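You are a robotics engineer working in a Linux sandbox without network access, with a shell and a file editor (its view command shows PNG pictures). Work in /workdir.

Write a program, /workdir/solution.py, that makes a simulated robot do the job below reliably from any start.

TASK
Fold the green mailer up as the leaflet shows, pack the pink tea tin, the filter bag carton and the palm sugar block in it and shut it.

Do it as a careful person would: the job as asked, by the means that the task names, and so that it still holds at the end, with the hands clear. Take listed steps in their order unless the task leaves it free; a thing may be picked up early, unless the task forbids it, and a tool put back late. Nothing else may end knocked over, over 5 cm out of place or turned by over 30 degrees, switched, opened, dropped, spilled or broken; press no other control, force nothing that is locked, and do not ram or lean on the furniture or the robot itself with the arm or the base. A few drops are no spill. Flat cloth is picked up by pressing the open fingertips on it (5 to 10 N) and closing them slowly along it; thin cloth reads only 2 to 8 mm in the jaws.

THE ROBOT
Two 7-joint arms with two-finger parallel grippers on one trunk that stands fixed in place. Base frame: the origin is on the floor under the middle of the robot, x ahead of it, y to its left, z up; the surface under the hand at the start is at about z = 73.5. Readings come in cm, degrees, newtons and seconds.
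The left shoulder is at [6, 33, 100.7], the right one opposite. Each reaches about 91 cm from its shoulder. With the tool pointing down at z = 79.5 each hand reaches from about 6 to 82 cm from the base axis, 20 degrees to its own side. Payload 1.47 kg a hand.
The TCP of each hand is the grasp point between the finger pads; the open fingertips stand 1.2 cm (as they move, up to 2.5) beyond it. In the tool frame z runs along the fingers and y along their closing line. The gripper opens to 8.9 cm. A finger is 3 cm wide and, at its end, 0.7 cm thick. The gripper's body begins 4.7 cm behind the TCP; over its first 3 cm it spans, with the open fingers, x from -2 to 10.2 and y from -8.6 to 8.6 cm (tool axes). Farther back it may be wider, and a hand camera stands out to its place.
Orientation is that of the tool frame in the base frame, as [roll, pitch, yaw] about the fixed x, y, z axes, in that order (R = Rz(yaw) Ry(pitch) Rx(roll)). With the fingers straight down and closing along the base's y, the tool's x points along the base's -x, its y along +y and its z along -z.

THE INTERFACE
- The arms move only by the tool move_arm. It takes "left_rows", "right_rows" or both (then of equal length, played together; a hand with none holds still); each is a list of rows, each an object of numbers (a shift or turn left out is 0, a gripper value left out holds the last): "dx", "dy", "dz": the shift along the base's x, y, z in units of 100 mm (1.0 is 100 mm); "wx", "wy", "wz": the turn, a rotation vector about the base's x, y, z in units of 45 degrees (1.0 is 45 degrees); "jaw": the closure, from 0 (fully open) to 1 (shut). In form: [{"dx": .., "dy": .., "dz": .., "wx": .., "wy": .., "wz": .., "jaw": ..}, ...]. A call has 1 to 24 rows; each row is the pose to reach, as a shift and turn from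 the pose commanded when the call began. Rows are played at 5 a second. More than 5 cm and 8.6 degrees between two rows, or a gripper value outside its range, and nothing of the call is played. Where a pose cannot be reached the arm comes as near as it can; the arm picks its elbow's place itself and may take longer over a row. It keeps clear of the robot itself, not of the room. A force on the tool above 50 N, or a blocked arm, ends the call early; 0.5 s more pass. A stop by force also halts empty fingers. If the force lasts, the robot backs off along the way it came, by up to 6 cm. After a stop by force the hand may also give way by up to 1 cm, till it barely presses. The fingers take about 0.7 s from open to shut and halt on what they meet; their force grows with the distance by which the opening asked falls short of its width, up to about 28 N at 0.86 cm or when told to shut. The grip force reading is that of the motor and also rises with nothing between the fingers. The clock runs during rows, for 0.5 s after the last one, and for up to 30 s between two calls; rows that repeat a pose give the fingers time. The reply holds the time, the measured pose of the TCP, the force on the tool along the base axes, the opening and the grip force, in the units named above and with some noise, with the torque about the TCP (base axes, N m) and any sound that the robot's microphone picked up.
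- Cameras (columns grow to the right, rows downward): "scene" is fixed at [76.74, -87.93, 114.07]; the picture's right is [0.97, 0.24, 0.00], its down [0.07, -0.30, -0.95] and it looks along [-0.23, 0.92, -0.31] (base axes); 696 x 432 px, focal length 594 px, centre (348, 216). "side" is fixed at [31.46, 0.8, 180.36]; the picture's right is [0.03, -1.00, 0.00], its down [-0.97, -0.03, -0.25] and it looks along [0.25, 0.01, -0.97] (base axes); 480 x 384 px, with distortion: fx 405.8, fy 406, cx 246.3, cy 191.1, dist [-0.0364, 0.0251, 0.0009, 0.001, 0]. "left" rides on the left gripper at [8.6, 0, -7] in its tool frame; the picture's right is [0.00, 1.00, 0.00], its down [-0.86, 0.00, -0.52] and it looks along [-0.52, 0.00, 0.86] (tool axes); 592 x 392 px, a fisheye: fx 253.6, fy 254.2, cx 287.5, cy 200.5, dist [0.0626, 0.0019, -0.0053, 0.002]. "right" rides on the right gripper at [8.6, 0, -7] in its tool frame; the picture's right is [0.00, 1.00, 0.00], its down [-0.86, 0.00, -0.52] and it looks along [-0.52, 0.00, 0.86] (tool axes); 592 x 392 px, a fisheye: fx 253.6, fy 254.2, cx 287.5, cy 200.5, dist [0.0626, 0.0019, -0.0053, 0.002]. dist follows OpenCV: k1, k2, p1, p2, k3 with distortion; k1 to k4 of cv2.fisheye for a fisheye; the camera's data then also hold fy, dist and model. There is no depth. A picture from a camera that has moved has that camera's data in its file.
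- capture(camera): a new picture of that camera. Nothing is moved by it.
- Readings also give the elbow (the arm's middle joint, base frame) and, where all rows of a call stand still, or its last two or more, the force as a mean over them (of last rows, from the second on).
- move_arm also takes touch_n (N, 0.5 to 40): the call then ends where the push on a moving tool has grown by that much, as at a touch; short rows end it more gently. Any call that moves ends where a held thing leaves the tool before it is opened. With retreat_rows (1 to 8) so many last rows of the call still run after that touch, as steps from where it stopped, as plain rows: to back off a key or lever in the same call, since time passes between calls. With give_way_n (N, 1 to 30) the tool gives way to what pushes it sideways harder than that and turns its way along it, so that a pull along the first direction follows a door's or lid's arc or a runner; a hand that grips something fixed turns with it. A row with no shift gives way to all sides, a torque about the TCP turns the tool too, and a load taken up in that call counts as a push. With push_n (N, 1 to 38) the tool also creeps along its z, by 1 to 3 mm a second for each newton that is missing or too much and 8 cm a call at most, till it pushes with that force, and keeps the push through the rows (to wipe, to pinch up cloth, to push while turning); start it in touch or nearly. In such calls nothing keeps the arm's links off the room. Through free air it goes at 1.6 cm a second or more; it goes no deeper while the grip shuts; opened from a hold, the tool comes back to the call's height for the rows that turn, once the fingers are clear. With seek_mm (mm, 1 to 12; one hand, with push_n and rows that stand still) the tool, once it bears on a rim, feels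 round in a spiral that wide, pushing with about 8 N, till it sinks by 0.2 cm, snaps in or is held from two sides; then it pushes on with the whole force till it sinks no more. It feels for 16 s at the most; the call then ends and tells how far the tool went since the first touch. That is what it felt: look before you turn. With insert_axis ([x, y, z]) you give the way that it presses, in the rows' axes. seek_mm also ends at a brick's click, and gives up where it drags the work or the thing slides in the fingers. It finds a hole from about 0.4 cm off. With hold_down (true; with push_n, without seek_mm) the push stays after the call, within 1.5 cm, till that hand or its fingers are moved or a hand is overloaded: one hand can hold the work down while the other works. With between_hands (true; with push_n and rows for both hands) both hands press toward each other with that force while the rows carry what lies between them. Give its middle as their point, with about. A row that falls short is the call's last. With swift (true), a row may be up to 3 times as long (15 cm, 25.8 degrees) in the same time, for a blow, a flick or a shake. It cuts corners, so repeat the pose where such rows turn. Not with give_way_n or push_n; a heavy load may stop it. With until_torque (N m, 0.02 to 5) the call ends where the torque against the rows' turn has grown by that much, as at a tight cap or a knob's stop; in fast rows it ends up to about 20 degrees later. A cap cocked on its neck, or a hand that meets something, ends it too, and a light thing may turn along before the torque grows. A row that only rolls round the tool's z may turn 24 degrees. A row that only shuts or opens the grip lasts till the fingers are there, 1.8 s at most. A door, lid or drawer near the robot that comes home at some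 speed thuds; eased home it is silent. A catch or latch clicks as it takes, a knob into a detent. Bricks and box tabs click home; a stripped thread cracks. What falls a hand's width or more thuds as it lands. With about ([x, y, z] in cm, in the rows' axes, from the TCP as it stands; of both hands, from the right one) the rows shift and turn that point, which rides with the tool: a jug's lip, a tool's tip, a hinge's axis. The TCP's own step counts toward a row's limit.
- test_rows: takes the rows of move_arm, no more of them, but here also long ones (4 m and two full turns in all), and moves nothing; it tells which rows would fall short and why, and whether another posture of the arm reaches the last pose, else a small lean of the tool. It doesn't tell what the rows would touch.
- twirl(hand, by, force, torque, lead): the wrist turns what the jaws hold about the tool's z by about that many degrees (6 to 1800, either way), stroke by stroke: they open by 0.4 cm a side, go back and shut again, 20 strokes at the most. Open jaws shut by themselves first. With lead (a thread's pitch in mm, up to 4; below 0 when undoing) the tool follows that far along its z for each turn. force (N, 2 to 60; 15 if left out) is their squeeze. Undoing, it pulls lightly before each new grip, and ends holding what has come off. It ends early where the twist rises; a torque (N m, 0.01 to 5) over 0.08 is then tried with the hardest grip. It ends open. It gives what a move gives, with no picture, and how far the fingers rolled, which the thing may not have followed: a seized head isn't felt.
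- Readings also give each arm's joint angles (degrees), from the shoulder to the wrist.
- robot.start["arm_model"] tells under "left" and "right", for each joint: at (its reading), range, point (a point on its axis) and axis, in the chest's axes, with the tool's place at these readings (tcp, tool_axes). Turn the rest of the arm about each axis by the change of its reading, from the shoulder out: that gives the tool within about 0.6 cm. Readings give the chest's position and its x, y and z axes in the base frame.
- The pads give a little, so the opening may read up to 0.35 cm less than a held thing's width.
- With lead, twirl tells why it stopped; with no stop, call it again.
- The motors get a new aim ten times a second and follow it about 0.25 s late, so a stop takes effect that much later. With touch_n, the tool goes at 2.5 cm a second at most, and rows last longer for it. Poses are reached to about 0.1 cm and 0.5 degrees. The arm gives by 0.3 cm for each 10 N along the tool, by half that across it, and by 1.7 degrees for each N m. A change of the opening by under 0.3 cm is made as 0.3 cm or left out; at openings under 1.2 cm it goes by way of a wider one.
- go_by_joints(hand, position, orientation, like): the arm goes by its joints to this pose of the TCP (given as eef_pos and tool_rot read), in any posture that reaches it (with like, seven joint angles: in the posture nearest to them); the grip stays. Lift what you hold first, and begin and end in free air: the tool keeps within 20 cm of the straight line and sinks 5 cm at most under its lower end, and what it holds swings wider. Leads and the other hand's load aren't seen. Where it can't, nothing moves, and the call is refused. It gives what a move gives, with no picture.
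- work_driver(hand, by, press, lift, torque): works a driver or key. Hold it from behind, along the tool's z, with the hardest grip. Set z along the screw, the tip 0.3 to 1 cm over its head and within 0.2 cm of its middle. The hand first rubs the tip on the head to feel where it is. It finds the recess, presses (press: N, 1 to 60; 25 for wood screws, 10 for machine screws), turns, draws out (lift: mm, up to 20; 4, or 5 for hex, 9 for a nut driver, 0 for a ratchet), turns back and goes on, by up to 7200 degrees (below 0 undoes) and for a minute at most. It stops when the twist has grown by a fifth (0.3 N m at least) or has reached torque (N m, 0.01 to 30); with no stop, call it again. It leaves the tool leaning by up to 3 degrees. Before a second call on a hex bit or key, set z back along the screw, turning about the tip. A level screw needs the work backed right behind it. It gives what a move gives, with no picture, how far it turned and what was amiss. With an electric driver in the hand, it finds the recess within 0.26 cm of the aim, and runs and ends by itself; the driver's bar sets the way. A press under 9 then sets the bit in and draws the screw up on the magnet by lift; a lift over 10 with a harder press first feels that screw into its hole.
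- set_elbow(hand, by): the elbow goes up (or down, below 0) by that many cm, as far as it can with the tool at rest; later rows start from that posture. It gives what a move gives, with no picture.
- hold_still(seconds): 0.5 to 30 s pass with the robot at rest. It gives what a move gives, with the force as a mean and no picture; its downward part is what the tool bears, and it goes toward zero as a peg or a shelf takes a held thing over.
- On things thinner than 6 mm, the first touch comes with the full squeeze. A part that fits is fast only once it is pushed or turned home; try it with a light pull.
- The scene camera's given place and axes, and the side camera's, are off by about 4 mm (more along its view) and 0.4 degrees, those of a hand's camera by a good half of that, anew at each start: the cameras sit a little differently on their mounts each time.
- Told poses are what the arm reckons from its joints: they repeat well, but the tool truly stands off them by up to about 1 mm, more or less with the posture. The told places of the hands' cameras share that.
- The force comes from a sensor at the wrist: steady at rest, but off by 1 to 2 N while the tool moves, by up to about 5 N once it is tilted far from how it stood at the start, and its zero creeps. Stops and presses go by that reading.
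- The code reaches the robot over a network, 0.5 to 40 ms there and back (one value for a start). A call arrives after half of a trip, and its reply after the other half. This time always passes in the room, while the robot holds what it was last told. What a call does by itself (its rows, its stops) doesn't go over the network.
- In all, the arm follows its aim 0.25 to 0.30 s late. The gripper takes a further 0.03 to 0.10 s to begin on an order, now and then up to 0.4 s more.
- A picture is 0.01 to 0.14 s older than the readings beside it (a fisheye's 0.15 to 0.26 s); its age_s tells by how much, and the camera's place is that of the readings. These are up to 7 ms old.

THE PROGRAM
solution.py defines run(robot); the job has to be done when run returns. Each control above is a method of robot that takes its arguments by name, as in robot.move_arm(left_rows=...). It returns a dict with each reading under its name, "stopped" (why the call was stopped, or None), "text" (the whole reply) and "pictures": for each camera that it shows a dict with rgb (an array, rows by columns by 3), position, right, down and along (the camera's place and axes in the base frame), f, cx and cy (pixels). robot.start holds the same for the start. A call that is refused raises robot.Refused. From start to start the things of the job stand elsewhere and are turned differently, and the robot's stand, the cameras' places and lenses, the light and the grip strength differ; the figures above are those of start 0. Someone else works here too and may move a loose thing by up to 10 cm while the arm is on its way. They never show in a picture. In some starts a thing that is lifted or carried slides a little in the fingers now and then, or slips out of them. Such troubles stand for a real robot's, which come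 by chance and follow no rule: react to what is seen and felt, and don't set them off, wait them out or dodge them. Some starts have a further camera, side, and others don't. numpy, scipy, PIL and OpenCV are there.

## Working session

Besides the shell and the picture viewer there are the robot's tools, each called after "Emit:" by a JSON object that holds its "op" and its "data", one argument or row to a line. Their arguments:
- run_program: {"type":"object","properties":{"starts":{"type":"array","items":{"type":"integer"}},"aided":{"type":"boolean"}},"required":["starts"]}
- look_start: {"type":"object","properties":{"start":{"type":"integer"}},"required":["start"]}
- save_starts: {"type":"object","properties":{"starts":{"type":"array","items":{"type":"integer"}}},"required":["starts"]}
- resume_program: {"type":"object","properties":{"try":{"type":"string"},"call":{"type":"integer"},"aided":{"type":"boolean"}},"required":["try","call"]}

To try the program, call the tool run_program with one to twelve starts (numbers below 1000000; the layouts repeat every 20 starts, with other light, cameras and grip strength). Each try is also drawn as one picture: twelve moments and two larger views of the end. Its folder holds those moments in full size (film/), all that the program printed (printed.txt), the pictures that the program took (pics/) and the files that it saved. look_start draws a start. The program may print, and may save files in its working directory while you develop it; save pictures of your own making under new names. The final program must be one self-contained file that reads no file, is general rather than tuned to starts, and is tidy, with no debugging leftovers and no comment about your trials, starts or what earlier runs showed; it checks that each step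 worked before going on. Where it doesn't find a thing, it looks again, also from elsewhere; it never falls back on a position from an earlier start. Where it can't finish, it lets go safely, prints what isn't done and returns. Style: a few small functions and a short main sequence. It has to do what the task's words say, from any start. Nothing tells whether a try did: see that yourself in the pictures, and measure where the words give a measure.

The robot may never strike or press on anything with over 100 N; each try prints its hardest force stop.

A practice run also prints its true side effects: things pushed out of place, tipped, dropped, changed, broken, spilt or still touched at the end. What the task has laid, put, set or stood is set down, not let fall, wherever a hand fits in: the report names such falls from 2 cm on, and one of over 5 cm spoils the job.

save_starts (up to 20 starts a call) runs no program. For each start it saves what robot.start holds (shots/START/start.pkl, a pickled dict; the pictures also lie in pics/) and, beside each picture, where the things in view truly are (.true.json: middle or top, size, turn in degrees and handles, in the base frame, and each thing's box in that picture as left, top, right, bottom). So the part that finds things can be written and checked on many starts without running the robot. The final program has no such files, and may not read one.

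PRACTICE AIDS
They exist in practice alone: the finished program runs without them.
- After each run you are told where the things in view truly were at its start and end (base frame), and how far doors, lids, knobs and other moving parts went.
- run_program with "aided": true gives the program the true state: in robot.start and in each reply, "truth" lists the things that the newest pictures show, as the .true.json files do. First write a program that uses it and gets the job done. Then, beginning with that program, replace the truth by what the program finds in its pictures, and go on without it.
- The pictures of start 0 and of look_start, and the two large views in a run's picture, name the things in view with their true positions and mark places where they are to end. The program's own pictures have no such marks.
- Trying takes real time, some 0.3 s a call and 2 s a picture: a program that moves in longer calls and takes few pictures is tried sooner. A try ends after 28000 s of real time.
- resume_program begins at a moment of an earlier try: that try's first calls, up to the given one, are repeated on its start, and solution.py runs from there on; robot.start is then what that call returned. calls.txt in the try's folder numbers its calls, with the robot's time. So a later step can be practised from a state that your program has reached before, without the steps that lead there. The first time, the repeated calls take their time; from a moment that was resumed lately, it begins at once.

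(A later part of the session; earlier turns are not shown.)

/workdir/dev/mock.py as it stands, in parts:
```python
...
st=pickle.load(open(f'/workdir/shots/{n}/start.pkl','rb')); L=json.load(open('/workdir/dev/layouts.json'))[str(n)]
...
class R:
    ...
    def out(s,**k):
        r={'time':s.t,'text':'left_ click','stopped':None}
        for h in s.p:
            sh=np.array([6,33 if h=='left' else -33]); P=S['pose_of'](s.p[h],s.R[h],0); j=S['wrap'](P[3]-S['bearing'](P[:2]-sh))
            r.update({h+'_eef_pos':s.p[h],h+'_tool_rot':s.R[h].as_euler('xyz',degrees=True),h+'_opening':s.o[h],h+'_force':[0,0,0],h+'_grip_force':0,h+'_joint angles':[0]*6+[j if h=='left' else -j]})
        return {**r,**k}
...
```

```bash
cd /workdir && cat src/e_walls.py src/f_pack.py src/g_lid.py
```

```text
# ---------------------------------------------------------------- front and back wall

def stand_by(job, left, right, unsure=()):
    """Raises both hands, brings them over the given places (u, v, heading) and looks at the mailer."""
    job.rise(*HANDS)
    for hand, place in zip(HANDS, (left, right)):
        job.enter(hand, *place)
    job.locate(*HANDS, unsure=unsure)


def presser(u, v, heading):
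    """Open fingers on flat card, leaning away so that the other hand has room."""
    return np.r_[u, v, CARD + 1.55 * sin(25), heading, turned([25, 0], heading), OPEN]


def under(crease, heading, angle, radius, lean):
    """The closed fingers bearing from outside on a wall that stands at an angle."""
    out = turned([1, 0], heading)
    return np.r_[crease + out * (radius * cos(angle) + 0.15 * sin(angle) + 1.55 * cos(lean)),
                 0.15 + radius * sin(angle) - 0.15 * cos(angle) - 1.55 * sin(lean), heading, out * lean, 0]


def lean_on_edge(job, hand, point, heading, force):
    """Feels the table beside an edge of the flat card, then presses the fingers' side against the edge."""
    out = turned([1, 0], heading)
    pose = np.r_[point + out * 2.5, 4, heading, 0, 0, 0]
    job.go(hand, pose, but(pose, z=0.6))
    job.go(hand, but(pose, z=-0.6), step=0.2, touch_n=2)
    pose = but(pose, z=job.at(hand)[2] + 0.1)
    job.go(hand, pose, pose)
    if job.go(hand, np.r_[point + out * 0.5, pose[2:]], step=0.15, touch_n=2):
        raise Trouble('the edge of the card is not felt')
    pose = np.r_[job.at(hand)[:2], pose[2] + 0.05, pose[3:]]
    missing = force
    for _ in range(5):
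        pose[:2] -= out * missing / 13
        job.go(hand, pose, step=0.4)
        missing = force - job.force(hand)[:2] @ out
        if missing < 0.07 * force:
            break
    return pose


def check_fold(job, name, least, *hands):
    job.locate(*hands, unsure=[name])
    if job.seen[name] < least:
        raise Trouble(f'the {name} panel does not stay up')


def raise_front(job):
    """Lifts the front wall's edge by friction, gets under it and bends it well past upright, as it springs back."""
    stand_by(job, (-2.5, 14, 90), (-2.5, -16, -90), unsure=['front'])
    job.move({'left': [[-2.5, 6, 12, 90, 0, 25, OPEN]], 'right': [[-2.5, -17, 14, -90, 0, 0, 0]]})
    job.hold('left', presser(-2.5, 2.7, 90), 28)
    job.confirm('right')
    if job.seen['front'] < 20:
        pose, angles = lean_on_edge(job, 'right', np.array([-2.5, -12.2]), -90, 15.5), np.arange(4, 69, 4)
        ease = np.interp(angles, [20, 45, 70], [0, 0.2, 0.5])
        job.go('right', *[but(pose, dv=6.3 * (1 - cos(a)) - e, dz=6.3 * sin(a) + 0.05 - 0.7 * e) for a, e in zip(angles, ease)])
        job.go('right', but(job.aim('right'), dv=-1.2, dz=0.7), but(job.aim('right'), dv=-6), step=1)
        job.folds['front'] = 33
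        check_fold(job, 'front', 18, *HANDS)
    arc = [under(np.array([-2.5, -5.9]), -90, a, np.interp(a, [90, 130], [4.3, 5.2]), 25)
           for a in (*np.linspace(25, 140, 11), 146, 152, 157, 135, 120, 105, 97, 90, 83, 70)]
    job.go('right', but(arc[0], dv=-3.5), *arc[:14])
    job.wait(6)
    job.go('right', *arc[14:], but(arc[-1], dv=-3, dz=6))
    job.unhold('left')
    job.folds.update({'front': 90, 'left front ear': -15, 'right front ear': -15})
    job.rise(*HANDS)
    check_fold(job, 'front', 80, *HANDS)


def raise_back(job):
    """Does the same with the back wall, which is lifted by the wing of the lid."""
    stand_by(job, (-11, 25, 109), (-18, -2, 180), unsure=['back'])
    job.move({'left': [[-11, 26, 14, 109, 0, 0, 0]], 'right': [but(presser(-17.5, 0, 180), dz=12)]})
    job.hold('right', presser(-17.5, 0, 180), 22)
    job.confirm('left')
    job.folds.setdefault('lid', 0)
    if job.seen['back'] < 9:
        pose = lean_on_edge(job, 'left', np.array([-10.5, 22.05]), 109, 5.5)
        job.go('left', *[but(pose, dv=-16.2 * (1 - cos(a)), dz=16.2 * sin(a) + 0.1) for a in (2, 4, 6, 9, 12, 15, 19, 23, 27, 32, 37, 42, 47, 52)])
        job.wait(1.5)
        job.go('left', but(job.aim('left'), du=-1.5, dv=1), but(job.aim('left'), du=-8, dv=6))
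        job.folds['back'] = 16
        check_fold(job, 'back', 9, *HANDS)
    crease = np.array([-3, 5.9])
    arc = [under(crease, 90, a, np.interp(a, [90, 105, 118, 130], [21, 15, 9, 5.2]), np.interp(a, [60, 100], [35, 25]))
           for a in (*range(10, 91, 10), 97, 105, 112, 118, 124, 130, 138, 144, 150, 155, 160)]
    job.go('left', but(arc[0], du=-12, dv=4, dz=8), but(arc[0], dv=5), *arc)
    job.wait(6)
    arc = [under(crease, 90, a, 5.2, 30) for a in (140, 128, 116, 108, 101, 95, 90, 85, 80)]
    job.go('left', *arc, but(arc[-1], dv=6, dz=6))
    job.unhold('right')
    job.folds.update({'back': 89, 'left back ear': -15, 'right back ear': -15})
    job.rise(*HANDS)
    check_fold(job, 'back', 80, *HANDS)


# ---------------------------------------------------------------- side walls

BACK_EAR = [(19, 2, 10, 40, 0), (18, 11, 5, 40, 7), (13.6, 11, 1.7, 40, 7), (13.6, 6.9, 1.7, 40, 7), (13.5, 5, 1.7, 39, 0),
            (12.9, 3.4, 1.8, 37, -8), (10.8, 2.3, 2.3, 36, -17), (8, 2.8, 2.8, 26, -18), (6.4, 3.8, 3, 20, -20), (6.1, 4.3, 3, 18, -22)]
BACK_EAR_OUT = [(6.6, 3.5, 3, 20, -20), (8, 2.6, 3, 22, -18), (9.8, 2.2, 3, 22, -18), (11.5, 2, 3, 22, -16), (12.5, 0, 8, 20, -8)]
FRONT_EAR = [(13.6, -10.8, 8, 8, 0)] + [(u, v, 2.3, 8, 0) for u, v in (
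    (13.6, -10.8), (14, -6.5), (13.6, -4), (12.2, -2.4), (9.6, -1.9), (7.8, -2.2), (6.8, -2.9))]
FRONT_EAR_OUT = [(7.8, -2.2, 2.3, 8, 0), (9.6, -1.9, 2.3, 8, 0), (11.5, -1.9, 2.3, 8, 0), (13, -2, 8, 8, 0)]
ROLL = [(19.9, 4.8, 25, -15, 0), (18.2, 7, 20, -20, 0), (15.8, 9, 12, -25, 1.5), (13.5, 10, 5, -28, 3.5), (12, 9.8, 3, -28, 4.5),
        (10.2, 9.5, 0, -28, 5), (8.5, 8.3, 0, -28, 5), (8, 7, 0, -28, 5), (7.8, 6, 0, -28, 5), (7.5, 4.8, 0, -28, 4.8), (7.5, 3.2, 0, -28, 4.4)]


def grip_front(job, hand, pose):
    """Takes the upright front wall between the jaws."""
    pose = but(pose, gap=4)
    job.go(hand, but(pose, z=12, dv=-1), but(pose, z=9, dv=-1))
    job.confirm(*HANDS)
    job.go(hand, but(pose, z=7.5, dv=-1), but(pose, dv=-0.6), but(pose, gap=0), but(pose, gap=0))
    job.sync(hand)


def let_go(job, hand):
    job.sync(hand)
    pose = but(job.at(hand), gap=3.5)
    job.go(hand, pose, pose, but(pose, z=10))


def steady(job, hand):
    """Holds the mailer by its front wall, leaning out of the other hand's way."""
    grip_front(job, hand, sided(hand, [4, -6, 3.2, 0, 25, 0, 0]))
    job.locate(*HANDS)


def slide(job, goal):
    """Slides the mailer by its front wall: away from the board first, then round, then home."""
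    if is_at(job, goal):
        return
    overview(job)
    job.enter('left', -3, -8, 0)
    grip_front(job, 'left', [-3, -6, 3.2, 0, 0, 0, 0])
    held, start = but(job.at('left'), dz=0.1), job.frame
    aside = np.r_[start[0], max(start[1], goal[1]), goal[2] + wrap(start[2] - goal[2]), start[3]]
    frames = [*np.linspace(aside, np.r_[min(start[0], goal[0]), aside[1], goal[2:]], 12), goal]
    job.go('left', *[job.within(frame, held) for frame in frames], step=2.5)
    job.frame = goal
    let_go(job, 'left')


def side_place(job):
    """Where the sides are rolled: lid away from the robot, the right flap clear of the board."""
    room = job.room
    return np.array([max(min(48, room['far'] - 18), room['near'] + 8), max(room['board'] + 28, 15), -90, job.frame[3]])


def fold_ear(job, hand, way_in, way_out):
    """Sweeps an ear round, well past square, with the closed fingers low, where the wall behind it does not give."""
    way_in, way_out = ([sided(hand, [u, v, z, 0, *lean, 0]) for u, v, z, *lean in way] for way in (way_in, way_out))
    job.go(hand, *way_in[:3])
    job.go(hand, *way_in[3:], step=2.5)
    job.wait(4)
    job.go(hand, *way_out, step=2)


def right_back_wall(job, hand):
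    """Pushes the back wall upright again, from behind the wing, so that its ear lies low enough for the roll."""
    arc = [[12, 5.9 + 14 * cos(a) + 1.7 / sin(a), 14 * sin(a), 90, 45, 0, 0] for a in (62, 70, 78, 84, 89, 93, 93, 91, 88, 85, 81, 77)]
    path = [[19, 0, 12, 90, 45, 0, 0], but(arc[0], du=7), *arc, but(arc[-1], du=7), [21, 0, 12, 45, 30, 0, 0]]
    job.go(hand, *[sided(hand, pose) for pose in path])


def roll_side(job, hand):
    """Gets under the side flap while the other hand tips the box, and rolls it over the ears."""
    def at(u, z, lean_u=0, lean_v=-28, gap=0):
        return sided(hand, [u, 0, z, 90, lean_u, lean_v, gap])
    side, held = 1 if hand == 'right' else -1, job.aim(other(hand))
    u, z = turned([held[0] + 9.3 * side, held[2]], 7.5 * side)
    job.move({hand: [at(25.5, 7, 30, -10), at(25, 1.3, 30, -10)], other(hand): [held, but(held, u=u - 9.3 * side, z=z, dlean_u=-7.5 * side)]})
    job.go(hand, at(21.7, 1.4, 30, -10), step=1.5)
    job.move({hand: [at(21.1, 2.6, 30, -10)], other(hand): [held]}, turn=3)
    job.go(hand, *[at(*point) for point in ROLL[:7]], step=1.5)
    if not job.go(hand, *[at(*point) for point in ROLL[7:]], step=1.5, touch_n=25):
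        raise Trouble('the inner wall does not go down')
    job.heard = ''
    job.go(hand, at(7.5, 1.8, gap=4.4), *[at(min(9.575 - gap / 2, 9), 1.8, gap=gap) for gap in (3.5, 3, 2.6, 2.2, 1.9, 1.6, 1.3, 1.1, 0, 0)], step=1)
    job.go(hand, at(8.97, 1.8, gap=3), at(8.97, 1.8, gap=3), but(at(8.97, 9.5, gap=3), v=-1), at(8.7, 9), at(8.7, 7.9))
    job.go(hand, at(8.7, 6.9), step=0.2)
    job.go(hand, but(at(9, 10), v=-3))
    job.folds.update({f'{hand} outer': 90, f'{hand} top': 81, f'{hand} inner': 99})
    if 'click' not in job.heard:
        raise Trouble(f'the tabs of the {hand} wall did not click home')


def take_sides(job, hand, place):
    """Brings the working hand over a place on its own side, and has the other one hold the front wall."""
    places = {hand: place, other(hand): (8, -7, 0)}
    stand_by(job, *[sided(h, [*places[h][:2], 0, places[h][2], 0, 0, 0])[[0, 1, 3]] for h in HANDS])
    steady(job, other(hand))


def close_side(job, hand):
    slide(job, side_place(job))
    take_sides(job, hand, (18, -4, 0))
    fold_ear(job, hand, BACK_EAR, BACK_EAR_OUT)
    fold_ear(job, hand, FRONT_EAR, FRONT_EAR_OUT)
    job.folds.update({f'{hand} front ear': 90, f'{hand} back ear': 90})
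    if f'{other(hand)} outer' not in job.folds:
        right_back_wall(job, hand)
    job.locate(*HANDS)
    roll_side(job, hand)
    let_go(job, other(hand))


# ---------------------------------------------------------------- packing

def seek(job, name):
    """Looks for a good from over the board, then from over the rest of the table, and at last from right above it."""
    good, home = GOODS[name], np.r_[job.room['middle'], 0, job.frame[3] + 0.9]
    for spot in (home, (home + job.frame) / 2, home + [-14, -8, 0, 0], home + [12, -8, 0, 0], job.frame):
        job.rise('right')
        job.enter('right', *to_frame(np.r_[spot[0], spot[1] + 3, 0, -90, 0, 0, 0], job.frame)[[0, 1, 3]])
        found = find_good(job.view('right'), job.mounts, good, np.r_[spot[:2], home[2:]], 24)
        if found is not None:
            return found
    raise Trouble(f'the {name} is not found')


def grasp_frame(job, good, found):
    """The good's frame with u along the jaws, the way round that suits the wrist and keeps the camera off the lid."""
    def cost(frame):
        camera = to_frame(to_base(np.array([0, -10, 0, 0, 0, 0, 0]), frame), job.frame)
        roll = wrap(frame[2] - 90 - bearing(frame[:2] - job.shoulder['right']))
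        return 500 * (abs(roll) > 150) + 300 * (np.linalg.norm(camera[:2] - [12, 6]) < 9) - roll
    return min((np.r_[found[:2], found[2] + 90 * good['across'] + turn, found[3]] for turn in (0, 180)), key=cost)


def pick(job, name):
    """Grips a good from above and lifts it a little; returns the grip as a pose in the good's frame."""
    good = GOODS[name]
    width = good['size'][good['across']]
    grip = np.array([0, -good['off'], 0.7, -90, 0, -good['lean'], min(width + 2.6, OPEN)])
    found = seek(job, name)
    frame = grasp_frame(job, good, found)
    job.enter('right', *job.within(frame, but(grip, v=6))[[0, 1, 3]], z=22)
    for pose in (but(grip, v=6, z=14, lean_v=0), but(grip, z=5)):
        job.go('right', *[job.within(frame, pose)] * 2)
        found = find_good(job.view('right'), job.mounts, good, frame, 4)
        if found is None:
            raise Trouble(f'the {name} has been moved')
        frame = np.r_[found[:2], frame[2] + wrap(2 * (found[2] + 90 * good['across'] - frame[2])) / 2, found[3]]
    job.go('right', job.within(frame, but(grip, z=3)))
    if not job.go('right', job.within(frame, grip), step=1, touch_n=6) or abs(job.grip('right') - width) > 0.5:
        raise Trouble(f'the {name} is not gripped well')
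    grip = to_frame(job.aims['right'], frame)
    job.go('right', but(job.aim('right'), dz=1), but(job.aim('right'), z=5), step=2)
    return grip


def put(job, name, grip):
    """Carries the good over the side wall and sets it down in its place by touch."""
    good = GOODS[name]
    down = but(grip, du=good['slot'][0], dv=good['slot'][1], dz=CARD)
    job.go('right', but(job.aim('right'), u=28, v=-3), but(down, u=28, v=-3, z=5), but(down, u=20, v=-3, z=9.5), step=3)
    job.locate('left')
    job.go('right', but(down, v=-1, z=9.5), but(down, v=min(down[1], 0.3), z=8), step=3)
    job.locate(*HANDS)
    job.go('right', but(down, z=6), but(down, dz=2), step=2)
    job.go('right', but(down, dz=-0.7), step=0.3, touch_n=3)
    free = but(job.at('right'), dz=0.1, dgap=0.8)
    job.go('right', free, free, but(free, z=6), but(free, z=10, v=min(free[1], 0)))


def nudge(job, good):
    """Pushes a good on toward the left wall, where the open jaws could not have set it."""
    start = np.array([good['slot'][0] + good['size'][1] / 2 + 1.4, good['slot'][1], 1.2, -90, 0, 0, 0])
    job.go('right', but(start, z=9), start, step=3)
    job.go('right', but(start, u=good['home'][0] + good['size'][1] / 2 + 0.65), step=0.5)
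    job.go('right', start, but(start, z=10))


def pack(job, name):
    good, place = GOODS[name], side_place(job)
    slide(job, np.r_[place[0], min(place[1], 67 - place[0]), place[2:]])
    stand_by(job, (-20, -8, 180), (26, -4, 0))
    put(job, name, pick(job, name))
    if good['home'] != good['slot']:
        nudge(job, good)
    job.go('right', *[[good['home'][0] + 2, 0, 22, -90, 0, -10, OPEN]] * 2)
    job.locate(*HANDS)
    found = find_good(job.views[1], job.mounts, good, job.frame + [0, 0, 0, CARD], 8)
    if found is None or np.abs(turned(found[:2] - job.frame[:2], -job.frame[2]) - good['home']).max() > 1:
        raise Trouble(f'the {name} is not in its place')


# ---------------------------------------------------------------- shutting

LID_CREASE, TUCK_CREASE, LID_LENGTH = np.array([6.0, 6.45]), np.array([6.0, 17.92]), 11.47


def swung(pose, angle, about):
    """The pose swung forward about the line along u through the point (v, z)."""
    tcp, turn = tcp_of(np.array(pose, float))
    swing, centre = Rotation.from_euler('x', angle, degrees=True), np.r_[0, about]
    return pose_of(swing.apply(tcp - centre) + centre, swing * turn, pose[6])


def crease_tuck(job):
    """Grips the tuck flap and bends it forward, while the lid leans back to keep the hand upright."""
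    take_sides(job, 'right', (14, 3, 0))
    shut_jaws, open_jaws = (np.array([3, 6.15, 20.1, 0, 35, 0, gap]) for gap in (0, 5))

    def bent(pose, lid, tuck):
        return swung(swung(pose, tuck, TUCK_CREASE), lid, LID_CREASE)
    job.go('right', but(open_jaws, du=8 * sin(35), dz=8 * cos(35)), open_jaws, shut_jaws, shut_jaws)
    job.go('right', *[bent(shut_jaws, *angles) for angles in np.linspace((0, 0), (-35, 110), 21)[1:]])
    job.wait(4)
    job.go('right', *[bent(shut_jaws, *angles) for angles in np.linspace((-35, 110), (-8, 66), 7)])
    job.go('right', *[bent(pose, -8, 66) for pose in (open_jaws, open_jaws, but(open_jaws, du=9, dz=3))], [20, 3, 24, 10, 30, -10, 0])
    job.folds.update(tuck=61, lid=-7)
    let_go(job, 'left')


def fold_wing(job, hand):
    """Sweeps a wing of the lid round, well past square."""
    take_sides(job, hand, (22, 8, 20))

    def at(angle, back=0):
        heading = np.interp(angle, [0, 70, 155], [25, -20, -62])
        pose = [*([8.2, 6] + turned([4, 0.95 + back], -angle)), 12.3, heading, *turned([55, 0], heading), 0]
        return swung(pose, job.folds['lid'], LID_CREASE)
    job.go(hand, *[sided(hand, pose) for pose in (but(at(0, 2.5), du=6, dz=3), at(0, 2.5), *map(at, range(0, 151, 10)), at(156), at(161))])
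    job.wait(5)
    job.go(hand, *[sided(hand, pose) for pose in (*map(at, (140, 125, 110, 95, 80)), but(at(80), du=5, dz=2))])
    job.folds[f'{hand} wing'] = 88
    let_go(job, other(hand))


def over_corner(lid, gap=8.8, lean=0, tuck=None):
    """Open jaws astride the corner of lid and tuck: one finger behind the lid, the other on the tuck if its angle is given."""
    rear = LID_CREASE + turned([0.15, LID_LENGTH - 3], lid)
    if tuck:
        chord = rear - LID_CREASE - turned([0, LID_LENGTH], lid) - turned([0.15, 3], lid + tuck)
        gap, lean = np.linalg.norm(chord), bearing(chord)
    tip = rear - turned([gap / 2, 0], lean)
    return swung([4.5, tip[0], tip[1] + 1.55 * sin(15), 180, -15, 0, gap], lean, tip)


def shut(job):
    """Lowers the lid, curls the tuck in behind the front wall and presses the lid home."""
    stand_by(job, (-12, 2, 180), (16, -3, 0))
    job.go('right', [13, -1, 13, 0, 25, 0, OPEN])
    job.hold('right', [10.35, 0, 6.2, 0, 25, 0, OPEN], 26)
    job.confirm('left')
    job.go('left', but(over_corner(-14, lean=-10), dz=9), over_corner(-14, lean=-10))
    job.go('left', *[over_corner(lid, lean=np.interp(lid, [0, 45], [-10, 0])) for lid in range(-5, 56, 5)])
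    job.go('left', *[over_corner(55, tuck=tuck) for tuck in (65, 75, 85, 95, 104, 112)])
    job.go('left', *[over_corner(lid, tuck=112) for lid in (58, 61, 64, 68)], over_corner(68, 6, 15), over_corner(72, 7))
    job.go('left', *[over_corner(lid, 7) for lid in (75, 78, 81, 84, 86, 88, 90, 91, 92)])
    job.wait(5)
    job.go('left', but(job.aim('left'), dz=1), but(job.aim('left'), dz=8), step=1)
    job.unhold('right')
    job.folds.update(lid=91, tuck=88)
    stand_by(job, (-14, -3, 180), (14, -3, 0), unsure=['lid'])
    if job.seen['lid'] < 85:
        raise Trouble('the lid is not shut')
```

```bash
cd /workdir && cat dev/spy.py dev/f2.py dev/mock.py dev/mk2.sh dev/lgn.sh dev/v1.py
```

```text
# ---- development overlay
import builtins, traceback, pickle
def print(*a):
    with open('log.txt', 'a') as f: f.write(' '.join(str(x) for x in a) + '\n')
TRUE = {}; FRESH = set(); COUNT = [0]
NAMES = {'front': 'front wall', 'back': 'back wall', 'lid': 'lid', 'tuck': 'tuck flap'}
for _h in HANDS:
    for _a, _b in (('front ear', 'front ear'), ('back ear', 'back ear'), ('wing', 'lid wing'), ('outer', 'outer wall'), ('top', 'wall top'), ('inner', 'inner wall')): NAMES[f'{_h} {_a}'] = f'{_h} {_b}'
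def _ab(k): return k if ' ' not in k else ''.join(w[0] for w in k.split()).upper()
_call = Arms.call
def call(s, name, **kw):
    r = _call(s, name, **kw); COUNT[0] += 1
    for t in r.get('truth') or []:
        TRUE[t['name'].replace('green mailer ', '')] = t; FRESH.add(t['name'].replace('green mailer ', ''))
    for l in r['text'].split('\n'):
        if not l.startswith(('left_', 'right_', 'time', 'chest', 'taken', 'stops so far')) and 'joints allow' not in l and 'as much as was asked' not in l and 'touch' not in l:
            print('   !', COUNT[0], name, l[:170])
    return r
Arms.call = call
def _f(v, n=2): return ','.join(f'{x:.{n}f}' for x in v)
def versus(s):
    m = TRUE.get('green mailer'); o = ''
    if m and 'green mailer' in FRESH: o = f"err[{_f(turned(s.frame[:2] - m['centre'][:2], -s.frame[2]))} {wrap(s.frame[2] - m['yaw']):.1f}]" + (f" tilt{m['tilt']}" if m['tilt'] else '')
    for k, n in NAMES.items():
        t = TRUE[n]['now'] if n in FRESH else None; e = s.seen.get(k, 0)
        if k in getattr(s, 'tell', ()) or (t is not None and abs(t - e) > 5): o += f" {_ab(k)}={e:.0f}/{t}"
    return o
_locate = Job.locate
def locate(s, *hands, **kw):
    FRESH.clear(); s.tell = kw.get('unsure', ()); who = traceback.extract_stack()[-2].name
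    try: return _locate(s, *hands, **kw)
    finally:
        print(f"#{COUNT[0]} {s.reply['time']:.0f}s {who} [{_f(s.frame[:3], 1)}] q{s.share:.2f} {versus(s)}")
        pickle.dump(dict(mounts=s.mounts, folds=s.folds, frame=s.frame, room=s.room, seen=s.seen, truth=TRUE), open(f'st_{COUNT[0]:03d}.pkl', 'wb'))
Job.locate = locate
def show(s, tag, hands=HANDS):
    print(f"#{COUNT[0]} {s.reply['time']:.0f}s {tag}", *[f"{h[0].upper()}[{_f(s.at(h)[:3])}] F[{_f(s.force(h), 1)}]" for h in hands])
_init = Trouble.__init__
def _tinit(s, *a):
    _init(s, *a); print('   TROUBLE', COUNT[0], a[0][:200], [f.name for f in traceback.extract_stack()[-5:-1]])
Trouble.__init__ = _tinit
_find_good = find_good
def find_good(view, state, good, around, reach):
    f = _find_good(view, state, good, around, reach); n = [k for k in GOODS if GOODS[k] is good][0]; t = TRUE.get(n)
    print(f'#{COUNT[0]} good', n[:6], 'none' if f is None else _f(np.r_[f[:2] - t['centre'][:2], wrap(2 * (f[2] - t['yaw'])) / 2, f[3] - t['foot_top_z'][0]], 1) if t else 'seen', t and (t['centre'], t['tilt']))
    return f
def run(robot):
    job = Job(robot); job.share = 0
    try:
        survey(job); print({k: np.round(v, 1).tolist() for k, v in job.room.items()}); line_up(job); FRESH.clear(); calibrate(job); print('cal', round(job.share, 2), versus(job), {h: job.mounts[h].round(2).tolist() for h in HANDS})
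        raise_front(job); raise_back(job); close_side(job, 'left'); close_side(job, 'right')
        for name in GOODS: pack(job, name)
        crease_tuck(job); fold_wing(job, 'right'); fold_wing(job, 'left'); shut(job)
    except Trouble:
        for c in ('scene', 'left', 'right'): robot.capture(camera=c)
        show(job, 'stop')
    except Exception: print(traceback.format_exc()[-600:])
"""python3 dev/mock.py START : runs solution.py on a kinematic stand-in whose pictures show what the job believes."""
import sys,os,pickle,json,glob,gc
import numpy as np, cv2
from scipy.spatial.transform import Rotation as Rot
n=int(sys.argv[1]); os.makedirs('/tmp/mock',exist_ok=True); os.chdir('/tmp/mock'); os.system('rm -f /tmp/mock/*')
S={}; exec(compile(open('/workdir/solution.py').read(),'solution.py','exec'),S)
st=pickle.load(open(f'/workdir/shots/{n}/start.pkl','rb')); L=json.load(open('/workdir/dev/layouts.json'))[str(n)]
T={t['name']:t for f in glob.glob(f'/workdir/shots/{n}/pics/*.true.json') for t in json.load(open(f))['things']}
JOB=[]; _i=S['Job'].__init__
def init(s,*a): _i(s,*a); JOB.append(s)
S['Job'].__init__=init
class R:
    class Refused(Exception): pass
    def __init__(s):
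        s.start=st; s.t=0; s.first=True
        s.p={h:np.array(st[h+'_eef_pos']) for h in S['HANDS']}; s.R={h:Rot.from_euler('xyz',st[h+'_tool_rot'],degrees=True) for h in s.p}; s.o={h:8.88 for h in s.p}
        s.goods={k:np.r_[T[k]['centre'][:2],T[k]['yaw'],74.4] for k in S['GOODS']}; s.held=None
    def out(s,**k):
        r={'time':s.t,'text':'left_ click','stopped':None}
        for h in s.p:
            sh=np.array([6,33 if h=='left' else -33]); P=S['pose_of'](s.p[h],s.R[h],0); j=S['wrap'](P[3]-S['bearing'](P[:2]-sh))
            r.update({h+'_eef_pos':s.p[h],h+'_tool_rot':s.R[h].as_euler('xyz',degrees=True),h+'_opening':s.o[h],h+'_force':[0,0,0],h+'_grip_force':0,h+'_joint angles':[0]*6+[j if h=='left' else -j]})
        return {**r,**k}
    def check(s,h):
        w=s.p[h]-s.R[h].apply([0,0,26]); d=np.linalg.norm(w-[6,33 if h=='left' else -33,100.7]); j=s.out()[h+'_joint angles'][6]
        import traceback; who=[f.name for f in traceback.extract_stack() if f.filename=='solution.py'][1:4]
        if d>71.5 or abs(j)>165: S['print']('   MOCK',h,'reach %.1f j7 %.0f'%(d,j),who)
    def move_arm(s,**k):
        for h in s.p:
            rows=k.get(h+'_rows')
            if not rows: continue
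            assert len(rows)<=24; p0,R0=s.p[h],s.R[h]
            for r in rows[:(len(rows)+1)//2 if 'touch_n' in k else 99]:
                p=p0+10*np.array([r.get(a,0) for a in('dx','dy','dz')]); Q=Rot.from_rotvec([45*r.get(a,0) for a in('wx','wy','wz')],degrees=True)*R0
                assert np.linalg.norm(p-s.p[h])<5 and np.degrees((Q*s.R[h].inv()).magnitude())<8.6,(np.linalg.norm(p-s.p[h]),np.degrees((Q*s.R[h].inv()).magnitude()))
                s.p[h],s.R[h]=p,Q
                if 'jaw' in r:
                    a=.85*r['jaw']; assert 0<=r['jaw']<=1; s.o[h]=max(1.8+7.093*np.cos(a)-8.408*np.sin(a),.3)
                    if h=='right': s.held=None
                    for g,f in s.goods.items():
                        if r['jaw']==1 and len(r)==1 and np.linalg.norm(f[:2]-p[:2])<3:
                            y=Q.apply([0,1,0]); s.held=g; s.o[h]=S['GOODS'][g]['size'][int(abs(y[:2]@S['turned']([1,0],f[2]))<.7)]; s.rel=S['to_frame'](np.r_[f[:2],f[3],f[2],0,0,0],s.hf())
            if s.held and h=='right': s.goods[s.held]=S['to_base'](s.rel,s.hf())[[0,1,3,2]]
            s.check(h)
        s.t+=len(rows or k['left_rows'])/5+.5
        return s.out(stopped='touch' if 'touch_n' in k else None)
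    def hf(s): P=S['pose_of'](s.p['right'],s.R['right'],0); return P[[0,1,3,2]]
    def go_by_joints(s,hand,position,orientation,like):
        json.dumps([position,orientation,like]); s.p[hand]=np.array(position); s.R[hand]=Rot.from_euler('xyz',orientation,degrees=True); s.t+=4; s.check(hand); return s.out()
    def hold_still(s,seconds): s.t+=seconds; return s.out()
    def capture(s,camera):
        c=dict(st['pictures'][camera]); Q=s.R[camera]; j=JOB[0]
        c.update(position=s.p[camera]+Q.apply([8.6,0,-7]),right=Q.apply([0,1,0]),down=Q.apply([-.856,0,-.517]),along=Q.apply([-.517,0,.856]),rgb=np.full((392,592,3),110,np.uint8))
        v=S['View'](camera,c); im=c['rgb']; z=np.zeros(6); D=S['dense']
        def poly(P,col): cv2.fillPoly(im,[(v.pixels(P,z)*16).astype(np.int32)],col,cv2.LINE_AA,4)
        def flat(c2,zz): d=D(c2,2); return np.c_[d,np.full(len(d),zz)]
        poly(flat([(10,-60),(L['near'],-60),(L['near'],70),(10,70)],73.5),(130,60,50)); poly(flat([(L['far']+3,0),(L['far']+9,0),(L['far']+9,30),(L['far']+3,30)],73.5),(60,100,70))
        poly(flat(np.array(L['bd'])[[0,1,3,2]],74.4),(170,135,100))
        for f in S['mailer'](j.state(frame=j.frame if j.room else L['frame']),v.eye): poly(f,(60,100,70))
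        for g,f in s.goods.items():
            G=S['GOODS'][g]
            for size,col in((G['size'][:2],(210,90,140) if G['pink'] else (80,45,20)),(G['label'],(220,215,210))): poly(S['placed'](flat(np.array([(1,1),(-1,1),(-1,-1),(1,-1)])*size/2,G['size'][2]),f),col)
        return s.out(pictures={camera:c})
try: S['run'](R())
finally:
    if os.path.exists('log.txt'): print(open('log.txt').read())
#!/bin/bash
cd /workdir; cat src/[a-z]_*.py "$@" > solution.py; python3 -m py_compile solution.py; date +%T
#!/bin/bash
cd /workdir; date +%T; for d in $(ls -d runs/* | sort -V | tail -${1:-1}); do echo "== $d"; cat $d/log.txt 2>/dev/null | grep -E "${2:-.}" | cut -c1-${3:-200}; done
import sys,json,glob,pickle,time
exec(open('/workdir/src/a_geom.py').read()+open('/workdir/src/b_see.py').read())
def truth(pat):
    T={}
    for f in glob.glob(pat):
        for t in json.load(open(f))['things']: T[t['name']]=t
    return T
def overlay(view,st,rgb,k=1):
    im=cv2.resize(rgb[...,::-1].copy(),None,fx=k,fy=k,interpolation=cv2.INTER_CUBIC)
    for f in mailer(st,view.eye): cv2.polylines(im,[(((view.pixels(f,st[view.hand])+.5)*k-.5)*16).astype(np.int32)],True,(0,0,255),1,cv2.LINE_AA,4)
    return im
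def pic(path):
    from PIL import Image
    c=json.load(open(path[:-4]+'.json')); c['rgb']=np.array(Image.open(path).convert('RGB')); return c
```

```bash
cd /workdir && python3 - <<'E'
s=open('dev/mock.py').read()
s=s.replace("if 'touch_n' in k else 99]","if k.get('touch_n',99)<=3 else 99]").replace("stopped='touch' if 'touch_n' in k else None","stopped='touch' if k.get('touch_n',99)<=3 else None")
s=s.replace("        c=dict(st['pictures'][camera]); Q=","        if camera=='scene': return s.out()\n        c=dict(st['pictures'][camera]); Q=")
open('dev/mock.py','w').write(s)
E
dev/mk2.sh dev/spy.py dev/f2.py; time python3 dev/mock.py 9 | uniq -c | cut -c1-170 | tail -70
```

```text
17:03:04
      1 #4 8s overview [58.9,20.8,298.0] q0.99 
      1 {'near': 42.0, 'far': 94.0, 'board': -6.0, 'middle': [66.1, -21.2]}
      1 #9 18s confirm [58.9,20.8,298.0] q0.98 
      1 #17 36s overview [54.7,15.4,330.7] q0.99 
      1 #22 45s confirm [54.7,15.3,330.8] q0.98 
      1 #30 61s overview [52.3,13.9,341.5] q1.00 
      1 #35 71s confirm [52.3,13.9,341.6] q1.00 
      1 #43 87s overview [63.0,12.0,360.1] q0.99 
      1 cal 1.0  {'left': [0.06, 0.05, 0.15, -0.1, 0.06, 0.01], 'right': [-0.1, 0.12, 0.14, -0.18, -0.11, -0.03]}
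      1 #62 114s stand_by [63.1,12.0,360.1] q1.00  front=0/None
      1 #66 117s confirm [63.1,11.9,360.1] q0.99 
      1 #79 136s check_fold [63.1,11.9,360.1] q0.96  front=33/None
      1 #86 151s check_fold [63.2,11.9,360.1] q1.00  front=89/None
      1 #90 159s stand_by [63.2,11.9,360.3] q0.99  back=0/None
      1 #94 163s confirm [63.2,12.0,360.3] q0.99 
      1 #108 181s check_fold [63.3,12.0,360.6] q0.98  back=16/None
      1 #116 199s check_fold [63.3,12.0,360.5] q0.96  back=90/None
      1 #120 207s overview [63.3,12.1,360.6] q0.91 
      1 #124 213s confirm [63.3,11.9,360.5] q0.98 
      1 #133 233s stand_by [49.9,22.0,-90.0] q0.98 
      1 #136 234s confirm [49.9,22.1,-90.0] q0.93 
      1 #139 236s steady [49.9,22.3,-90.0] q0.91 
      1 #151 265s close_side [50.0,22.3,-89.8] q0.98 
      1 #166 293s stand_by [49.8,22.3,-89.5] q0.98 
      1 #169 295s confirm [49.7,22.2,-89.3] q0.97 
      1 #172 297s steady [49.7,22.1,-89.2] q0.94 
      1 #182 318s close_side [49.7,22.1,-89.2] q0.93 
      1 #197 347s overview [49.6,22.2,-89.0] q0.91 
      1 #201 352s confirm [49.5,21.8,-88.3] q0.97 
      1 #209 368s stand_by [49.8,17.0,-89.7] q0.90 
      1 #211 good palm s seen None
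      1 #214 good palm s seen None
      1 #216 good palm s seen None
      1 #223 391s put [49.5,17.2,-89.8] q0.96 
      1 #226 393s put [49.5,17.4,-90.1] q0.87 
      1 #235 405s pack [49.4,17.4,-90.3] q0.92 
      1 #235 good palm s seen None
      1    TROUBLE 235 the palm sugar block is not in its place ['<module>', 'run', 'pack']
      1 #235 405s stop L[-19.56,-7.54,28.00] F[0.0,0.0,0.0] R[-3.55,0.10,22.00] F[0.0,0.0,0.0]
      1 
real	0m17.999s
user	0m17.950s
sys	0m0.149s
```

Emit:
{"op": "run_program", "data": {
  "starts": [9,10,17],
  "aided": true
}}

```text
start 9: the program ran to its end; ended at 38 s after 25 calls; force stops 0; side effects: none; picture: runs/046_start9/film.png
truly, at the start (base frame, cm): green mailer middle [58.9, 20.8, 73.6], turned -62.0 degrees; pink tea tin middle [66.2, -11.4, 75.4], turned -179.0 degrees; green mailer inside top [59.2, 21.0, 73.8], turned -62.0 degrees; filter bag carton middle [65.8, -20.3, 75.3], turned 172.0 degrees; palm sugar block middle [65.4, -29.3, 75.3], turned -180.0 degrees; green mailer left front ear middle [45.5, 26.7, 73.6], turned to -0.0 degrees (shut 90.0, open 0.0); green mailer front wall middle [50.9, 16.5, 73.6], turned to 0.0 degrees (shut 90.0, open 0.0); green mailer left outer wall middle [52.9, 31.8, 73.6], turned to -0.0 degrees (shut 90.0, open 0.0); green mailer left wall top middle [51.3, 34.8, 73.6], turned to 0.0 degrees (shut 90.0, open 0.0); green mailer left inner wall middle [49.6, 37.8, 73.6], turned to 0.0 degrees (shut 90.0, open 0.0); order board middle [65.8, -20.3, 73.9], turned 177.0 degrees; green mailer right front ear middle [56.6, 6.3, 73.6], turned to -0.0 degrees (shut 90.0, open 0.0); green mailer left back ear middle [61.2, 35.2, 73.6], turned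 to 0.0 degrees (shut 90.0, open 0.0); green mailer right outer wall middle [64.8, 9.8, 73.6], turned to -0.0 degrees (shut 90.0, open 0.0); green mailer back wall middle [66.8, 25.1, 73.6], turned to -0.0 degrees (shut 90.0, open 0.0); green mailer right wall top middle [66.5, 6.7, 73.6], turned to 0.0 degrees (shut 90.0, open 0.0)
truly, at the end (base frame, cm): green mailer middle [55.2, 15.2, 73.7], turned -30.0 degrees; pink tea tin middle [66.2, -11.4, 75.4], turned -179.0 degrees; green mailer inside top [55.4, 15.6, 73.8], turned -30.0 degrees; filter bag carton middle [65.8, -20.3, 75.3], turned 172.0 degrees; palm sugar block middle [65.4, -29.3, 75.3], turned -180.0 degrees; green mailer right front ear middle [60.9, 1.7, 73.7], turned to 0.0 degrees (shut 90.0, open 0.0); green mailer right wall top middle [69.1, 7.3, 73.7], turned to 0.3 degrees (shut 90.0, open 0.0); green mailer left lid wing middle [54.9, 36.1, 73.7], turned to 0.0 degrees (shut 90.0, open 0.0); green mailer right inner wall middle [72.0, 5.6, 73.7], turned to -0.0 degrees (shut 90.0, open 0.0); green mailer right outer wall middle [66.0, 9.0, 73.7], turned to -0.0 degrees (shut 90.0, open 0.0); green mailer tuck flap middle [68.2, 38.2, 73.7], turned to 0.0 degrees (shut 90.0, open 0.0); green mailer lid middle [64.0, 30.8, 73.7], turned to 0.0 degrees (shut 90.0, open 0.0); green mailer left back ear middle [49.4, 28.7, 73.7], turned to 0.0 degrees (shut 90.0, open 0.0); green mailer front wall middle [50.7, 7.4, 73.7], turned to 0.0 degrees (shut 90.0, open 0.0); green mailer right back ear middle [69.7, 17.2, 73.7], turned to 0.0 degrees (shut 90.0, open 0.0); green mailer back wall middle [59.6, 23.1, 73.7], turned to -0.0 degrees (shut 90.0, open 0.0)
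truly, parts that move: green mailer left front ear turns from 90 (shut) to 0 (open) degrees: -0 at the start, -0 to -0 on the way, 0 at the end; green mailer front wall turns from 90 (shut) to 0 (open) degrees: 0 at the start, 0 to 0 on the way, 0 at the end; green mailer left outer wall turns from 90 (shut) to 0 (open) degrees: -0 at the start, -0 to -0 on the way, -0 at the end; green mailer left wall top turns from 90 (shut) to 0 (open) degrees: 0 at the start, 0 to 0.1 on the way, 0.1 at the end; green mailer left inner wall turns from 90 (shut) to 0 (open) degrees: 0 at the start, 0 to 0 on the way, 0 at the end; green mailer right front ear turns from 90 (shut) to 0 (open) degrees: -0 at the start, -0 to 0.1 on the way, 0 at the end; green mailer left back ear turns from 90 (shut) to 0 (open) degrees: 0 at the start, 0 to 0.1 on the way, 0 at the end; green mailer right outer wall turns from 90 (shut) to 0 (open) degrees: -0 at the start, -0 to -0 on the way, -0 at the end

start 10: the program ran to its end; ended at 200 s after 120 calls; force stops 0; side effects: none; picture: runs/046_start10/film.png
truly, at the start (base frame, cm): green mailer middle [44.9, 34.2, 73.6], turned -133.0 degrees; pink tea tin middle [61.7, -3.6, 75.4], turned 163.0 degrees; green mailer inside top [45.2, 34.0, 73.8], turned -133.0 degrees; filter bag carton middle [58.5, -12.0, 75.3], turned 154.0 degrees; palm sugar block middle [55.3, -20.5, 75.3], turned 162.0 degrees; order board middle [58.5, -12.0, 73.9], turned 159.0 degrees; green mailer front wall middle [38.3, 40.4, 73.6], turned to 0.0 degrees (shut 90.0, open 0.0); green mailer right outer wall middle [36.5, 25.1, 73.6], turned to -0.0 degrees (shut 90.0, open 0.0); green mailer back wall middle [51.6, 28.1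, 73.6], turned to -0.0 degrees (shut 90.0, open 0.0); green mailer right front ear middle [30.5, 31.8, 73.6], turned to -0.0 degrees (shut 90.0, open 0.0); green mailer right back ear middle [43.6, 19.7, 73.6], turned to 0.0 degrees (shut 90.0, open 0.0); green mailer right wall top middle [34.1, 22.5, 73.6], turned to 0.0 degrees (shut 90.0, open 0.0); green mailer left outer wall middle [53.4, 43.4, 73.6], turned to -0.0 degrees (shut 90.0, open 0.0); green mailer right lid wing middle [51.0, 14.3, 73.6], turned to 0.0 degrees (shut 90.0, open 0.0); green mailer right inner wall middle [31.8, 20.0, 73.6], turned to 0.0 degrees (shut 90.0, open 0.0); green mailer left front ear middle [46.3, 48.8, 73.6], turned to -0.0 degrees (shut 90.0, open 0.0)
truly, at the end (base frame, cm): green mailer middle [43.3, 20.9, 73.6], turned 0.0 degrees; pink tea tin middle [61.7, -3.6, 75.4], turned 163.0 degrees; green mailer inside top [43.3, 21.3, 73.8], turned 0.0 degrees; filter bag carton middle [58.5, -12.0, 75.3], turned 154.0 degrees; palm sugar block middle [55.3, -20.5, 75.3], turned 162.0 degrees; green mailer left inner wall middle [23.9, 20.8, 73.7], turned to 0.0 degrees (shut 90.0, open 0.0); green mailer left wall top middle [27.3, 20.8, 73.7], turned to 0.1 degrees (shut 90.0, open 0.0); green mailer left outer wall middle [30.8, 20.8, 73.7], turned to 0.0 degrees (shut 90.0, open 0.0); green mailer left front ear middle [31.9, 13.8, 76.6], turned to -23.0 degrees (shut 90.0, open 0.0); green mailer left back ear middle [31.6, 29.8, 73.7], turned to 0.1 degrees (shut 90.0, open 0.0); green mailer left lid wing middle [32.6, 38.9, 73.7], turned to 0.0 degrees (shut 90.0, open 0.0); green mailer tuck flap middle [43.1, 47.4, 73.7], turned to 0.1 degrees (shut 90.0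, open 0.0); green mailer front wall middle [43.3, 15.0, 76.8], turned to 88.5 degrees (shut 90.0, open 0.0); green mailer lid middle [43.1, 38.9, 73.7], turned to -0.1 degrees (shut 90.0, open 0.0); green mailer back wall middle [43.2, 30.0, 73.7], turned to 0.0 degrees (shut 90.0, open 0.0); green mailer right lid wing middle [53.7, 39.0, 73.7], turned to 0.1 degrees (shut 90.0, open 0.0)
truly, parts that move: green mailer front wall turns from 90 (shut) to 0 (open) degrees: 0 at the start, 0 to 151.7 on the way, 88.5 at the end; green mailer right outer wall turns from 90 (shut) to 0 (open) degrees: -0 at the start, -0 to 0.5 on the way, 0 at the end; green mailer back wall turns from 90 (shut) to 0 (open) degrees: -0 at the start, -0 to 0.1 on the way, 0 at the end; green mailer right front ear turns from 90 (shut) to 0 (open) degrees: -0 at the start, -47.1 to 0.2 on the way, -23 at the end; green mailer right back ear turns from 90 (shut) to 0 (open) degrees: 0 at the start, -0.1 to 0.2 on the way, 0.2 at the end; green mailer right wall top turns from 90 (shut) to 0 (open) degrees: 0 at the start, -0.1 to 0.3 on the way, -0.1 at the end; green mailer left outer wall turns from 90 (shut) to 0 (open) degrees: -0 at the start, -0 to -0 on the way, 0 at the end; green mailer right lid wing turns from 90 (shut) to 0 (open) degrees: 0 at the start, 0 to 0.1 on the way, 0.1 at the end

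start 17: the program ran to its end; ended at 101 s after 55 calls; force stops 0; side effects: none; picture: runs/046_start17/film.png
truly, at the start (base frame, cm): green mailer middle [57.2, 8.1, 73.6], turned -132.0 degrees; pink tea tin middle [52.8, -23.8, 75.4], turned -101.0 degrees; green mailer inside top [57.5, 7.8, 73.8], turned -132.0 degrees; filter bag carton middle [61.5, -26.1, 75.3], turned -110.0 degrees; palm sugar block middle [70.2, -28.5, 75.3], turned -102.0 degrees; green mailer front wall middle [50.5, 14.1, 73.6], turned to 0.0 degrees (shut 90.0, open 0.0); green mailer right front ear middle [42.8, 5.5, 73.6], turned to -0.0 degrees (shut 90.0, open 0.0); green mailer right outer wall middle [48.8, -1.2, 73.6], turned to -0.0 degrees (shut 90.0, open 0.0); green mailer right wall top middle [46.5, -3.8, 73.6], turned to 0.0 degrees (shut 90.0, open 0.0); green mailer left front ear middle [58.4, 22.7, 73.6], turned to -0.0 degrees (shut 90.0, open 0.0); green mailer right inner wall middle [44.2, -6.3, 73.6], turned to 0.0 degrees (shut 90.0, open 0.0); green mailer left outer wall middle [65.6, 17.4, 73.6], turned to -0.0 degrees (shut 90.0, open 0.0); green mailer back wall middle [63.9, 2.0, 73.6], turned to -0.0 degrees (shut 90.0, open 0.0); green mailer right back ear middle [56.0, -6.5, 73.6], turned to 0.0 degrees (shut 90.0, open 0.0); green mailer left wall top middle [67.9, 19.9, 73.6], turned to 0.0 degrees (shut 90.0, open 0.0); green mailer left back ear middle [71.6, 10.7, 73.6], turned to 0.0 degrees (shut 90.0, open 0.0)
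truly, at the end (base frame, cm): green mailer middle [51.7, 10.2, 73.7], turned -11.0 degrees; pink tea tin middle [52.8, -23.8, 75.4], turned -101.0 degrees; green mailer inside top [51.8, 10.6, 73.8], turned -11.0 degrees; filter bag carton middle [61.5, -26.1, 75.3], turned -110.0 degrees; palm sugar block middle [70.2, -28.5, 75.3], turned -102.0 degrees; green mailer left front ear middle [38.5, 3.7, 73.7], turned to 0.1 degrees (shut 90.0, open 0.0); green mailer left wall top middle [36.0, 13.3, 73.7], turned to 0.2 degrees (shut 90.0, open 0.0); green mailer left inner wall middle [32.6, 14.0, 73.7], turned to 0.0 degrees (shut 90.0, open 0.0); green mailer right lid wing middle [65.5, 25.8, 73.7], turned to 0.2 degrees (shut 90.0, open 0.0); green mailer left outer wall middle [39.4, 12.7, 73.6], turned to -0.0 degrees (shut 90.0, open 0.0); green mailer tuck flap middle [56.9, 36.2, 73.6], turned to -0.0 degrees (shut 90.0, open 0.0); green mailer lid middle [55.2, 27.8, 73.7], turned to -0.0 degrees (shut 90.0, open 0.0); green mailer front wall middle [49.9, 1.4, 73.7], turned to 0.0 degrees (shut 90.0, open 0.0); green mailer left back ear middle [42.0, 21.2, 73.7], turned to -0.0 degrees (shut 90.0, open 0.0); green mailer right back ear middle [64.8, 16.7, 73.7], turned to 0.0 degrees (shut 90.0, open 0.0); green mailer back wall middle [53.5, 19.1, 73.7], turned to 0.0 degrees (shut 90.0, open 0.0)
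truly, parts that move: green mailer front wall turns from 90 (shut) to 0 (open) degrees: 0 at the start, -0.2 to 0 on the way, 0 at the end; green mailer right front ear turns from 90 (shut) to 0 (open) degrees: -0 at the start, -0 to 0.1 on the way, 0 at the end; green mailer right outer wall turns from 90 (shut) to 0 (open) degrees: -0 at the start, -0.1 to -0 on the way, 0 at the end; green mailer right wall top turns from 90 (shut) to 0 (open) degrees: 0 at the start, 0 to 0.4 on the way, 0.4 at the end; green mailer left front ear turns from 90 (shut) to 0 (open) degrees: -0 at the start, -0 to 0.1 on the way, 0.1 at the end; green mailer right inner wall turns from 90 (shut) to 0 (open) degrees: 0 at the start, 0 to 0 on the way, -0 at the end; green mailer left outer wall turns from 90 (shut) to 0 (open) degrees: -0 at the start, -0 to -0 on the way, -0 at the end; green mailer back wall turns from 90 (shut) to 0 (open) degrees: -0 at the start, -0 to 0.1 on the way, 0 at the end
```

```bash
cd /workdir && dev/lgn.sh 3 . 230
```

```text
17:06:25
== runs/046_start9
#4 11s overview [59.0,20.9,298.6] q0.88 err[-0.06,0.18 0.6]
{'near': 43.0, 'far': 93.5, 'board': -6.5, 'middle': [66.1, -20.6]}
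#9 17s confirm [59.1,21.0,297.7] q0.55 err[-0.13,0.24 -0.3]
#17 32s overview [55.3,15.4,330.5] q0.80 err[-0.02,0.23 0.5]
   TROUBLE 22 the mailer is not seen ['push_blank', 'confirm', 'locate', 'locate']
#22 37s confirm [55.3,15.4,330.5] q0.24 err[-0.02,0.23 0.5]
#22 37s stop L[-9.81,25.39,3.01] F[-0.0,0.2,-0.2] R[16.92,-7.66,2.99] F[0.0,-0.1,-0.1]
== runs/046_start10
#5 12s overview [44.6,34.3,227.2] q0.67 err[0.09,-0.31 0.2]
{'near': 22.0, 'far': 74.0, 'board': 2.5, 'middle': [58.4, -12.6]}
#10 20s confirm [45.2,34.2,227.3] q0.49 err[-0.20,0.23 0.3]
#18 35s overview [40.1,27.2,276.7] q0.60 err[-0.21,-0.25 -0.3]
#23 42s confirm [40.4,26.9,276.8] q0.49 err[0.15,0.02 -0.2]
#32 60s overview [42.1,25.5,676.7] q0.64 err[-0.33,-0.06 -0.3]
#37 66s confirm [42.7,25.3,676.5] q0.56 err[0.22,0.26 -0.5]
#45 82s overview [41.7,23.1,1062.0] q0.64 err[-0.36,0.00 -0.0]
#50 88s confirm [42.3,23.1,1061.9] q0.53 err[0.24,0.18 -0.1]
#58 102s overview [41.7,22.2,1432.1] q0.56 err[-0.39,0.09 0.1]
#63 109s confirm [42.1,22.3,1432.6] q0.37 err[-0.05,0.19 0.6]
#71 120s overview [42.7,20.7,1439.6] q0.59 err[-0.30,0.14 0.6]
cal 0.9 err[-0.08,0.07 0.4] {'left': [0.3, 0.13, 0.28, -0.1, -0.03, -0.0], 'right': [0.24, 0.28, -0.22, 0.18, -0.14, 0.03]}
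#91 153s stand_by [43.0,20.7,1439.4] q0.98 err[-0.04,0.07 0.4] front=1/0.1
#95 158s confirm [42.9,20.6,1439.4] q0.66 err[-0.05,-0.01 0.4]
#104 171s check_fold [43.2,20.9,1440.4] q0.51 err[-0.03,0.01 0.4] front=34/32.5
#111 189s check_fold [43.3,21.0,1440.4] q0.92 err[-0.02,0.14 0.4] front=87/88.5
#115 197s stand_by [43.3,21.0,1440.6] q0.83 err[-0.00,0.12 0.6] back=0/0.0
   ! 117 move_arm right hand out of reach, approached as far as the arm can: row 2 (row 2: the arm would meet the other arm; short by 1.6 cm and 0.0 degrees)
   TROUBLE 117 a move fell short (out of reach) ['raise_back', 'hold', 'go', 'move']
#117 200s stop L[-10.99,25.94,14.06] F[0.2,0.1,0.1] R[-17.52,-0.03,8.55] F[0.4,0.2,0.1]
== runs/046_start17
#5 12s overview [57.4,8.3,228.2] q0.84 err[-0.28,0.05 0.2]
{'near': 32.5, 'far': 83.0, 'board': -16.5, 'middle': [62.0, -25.9]}
#10 19s confirm [57.3,8.0,227.7] q0.43 err[-0.02,0.17 -0.3]
#19 41s overview [58.7,12.4,591.8] q0.81 err[-0.22,0.01 0.8]
#24 49s confirm [58.8,12.1,591.3] q0.54 err[-0.00,0.24 0.3]
#33 69s overview [52.3,16.5,995.3] q0.83 err[-0.28,0.23 0.3]
#38 76s confirm [52.6,16.3,995.8] q0.39 err[-0.02,0.48 0.8]
#47 93s overview [51.9,10.5,1068.9] q0.79 err[0.15,0.35 -0.1]
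   TROUBLE 52 the mailer is not seen ['push_blank', 'confirm', 'locate', 'locate']
#52 100s confirm [51.9,10.5,1068.9] q0.30 err[0.15,0.35 -0.1]
#52 100s stop L[9.84,25.58,3.09] F[0.3,0.3,-0.1] R[-16.95,-7.47,3.01] F[0.1,-0.1,-0.4]
```

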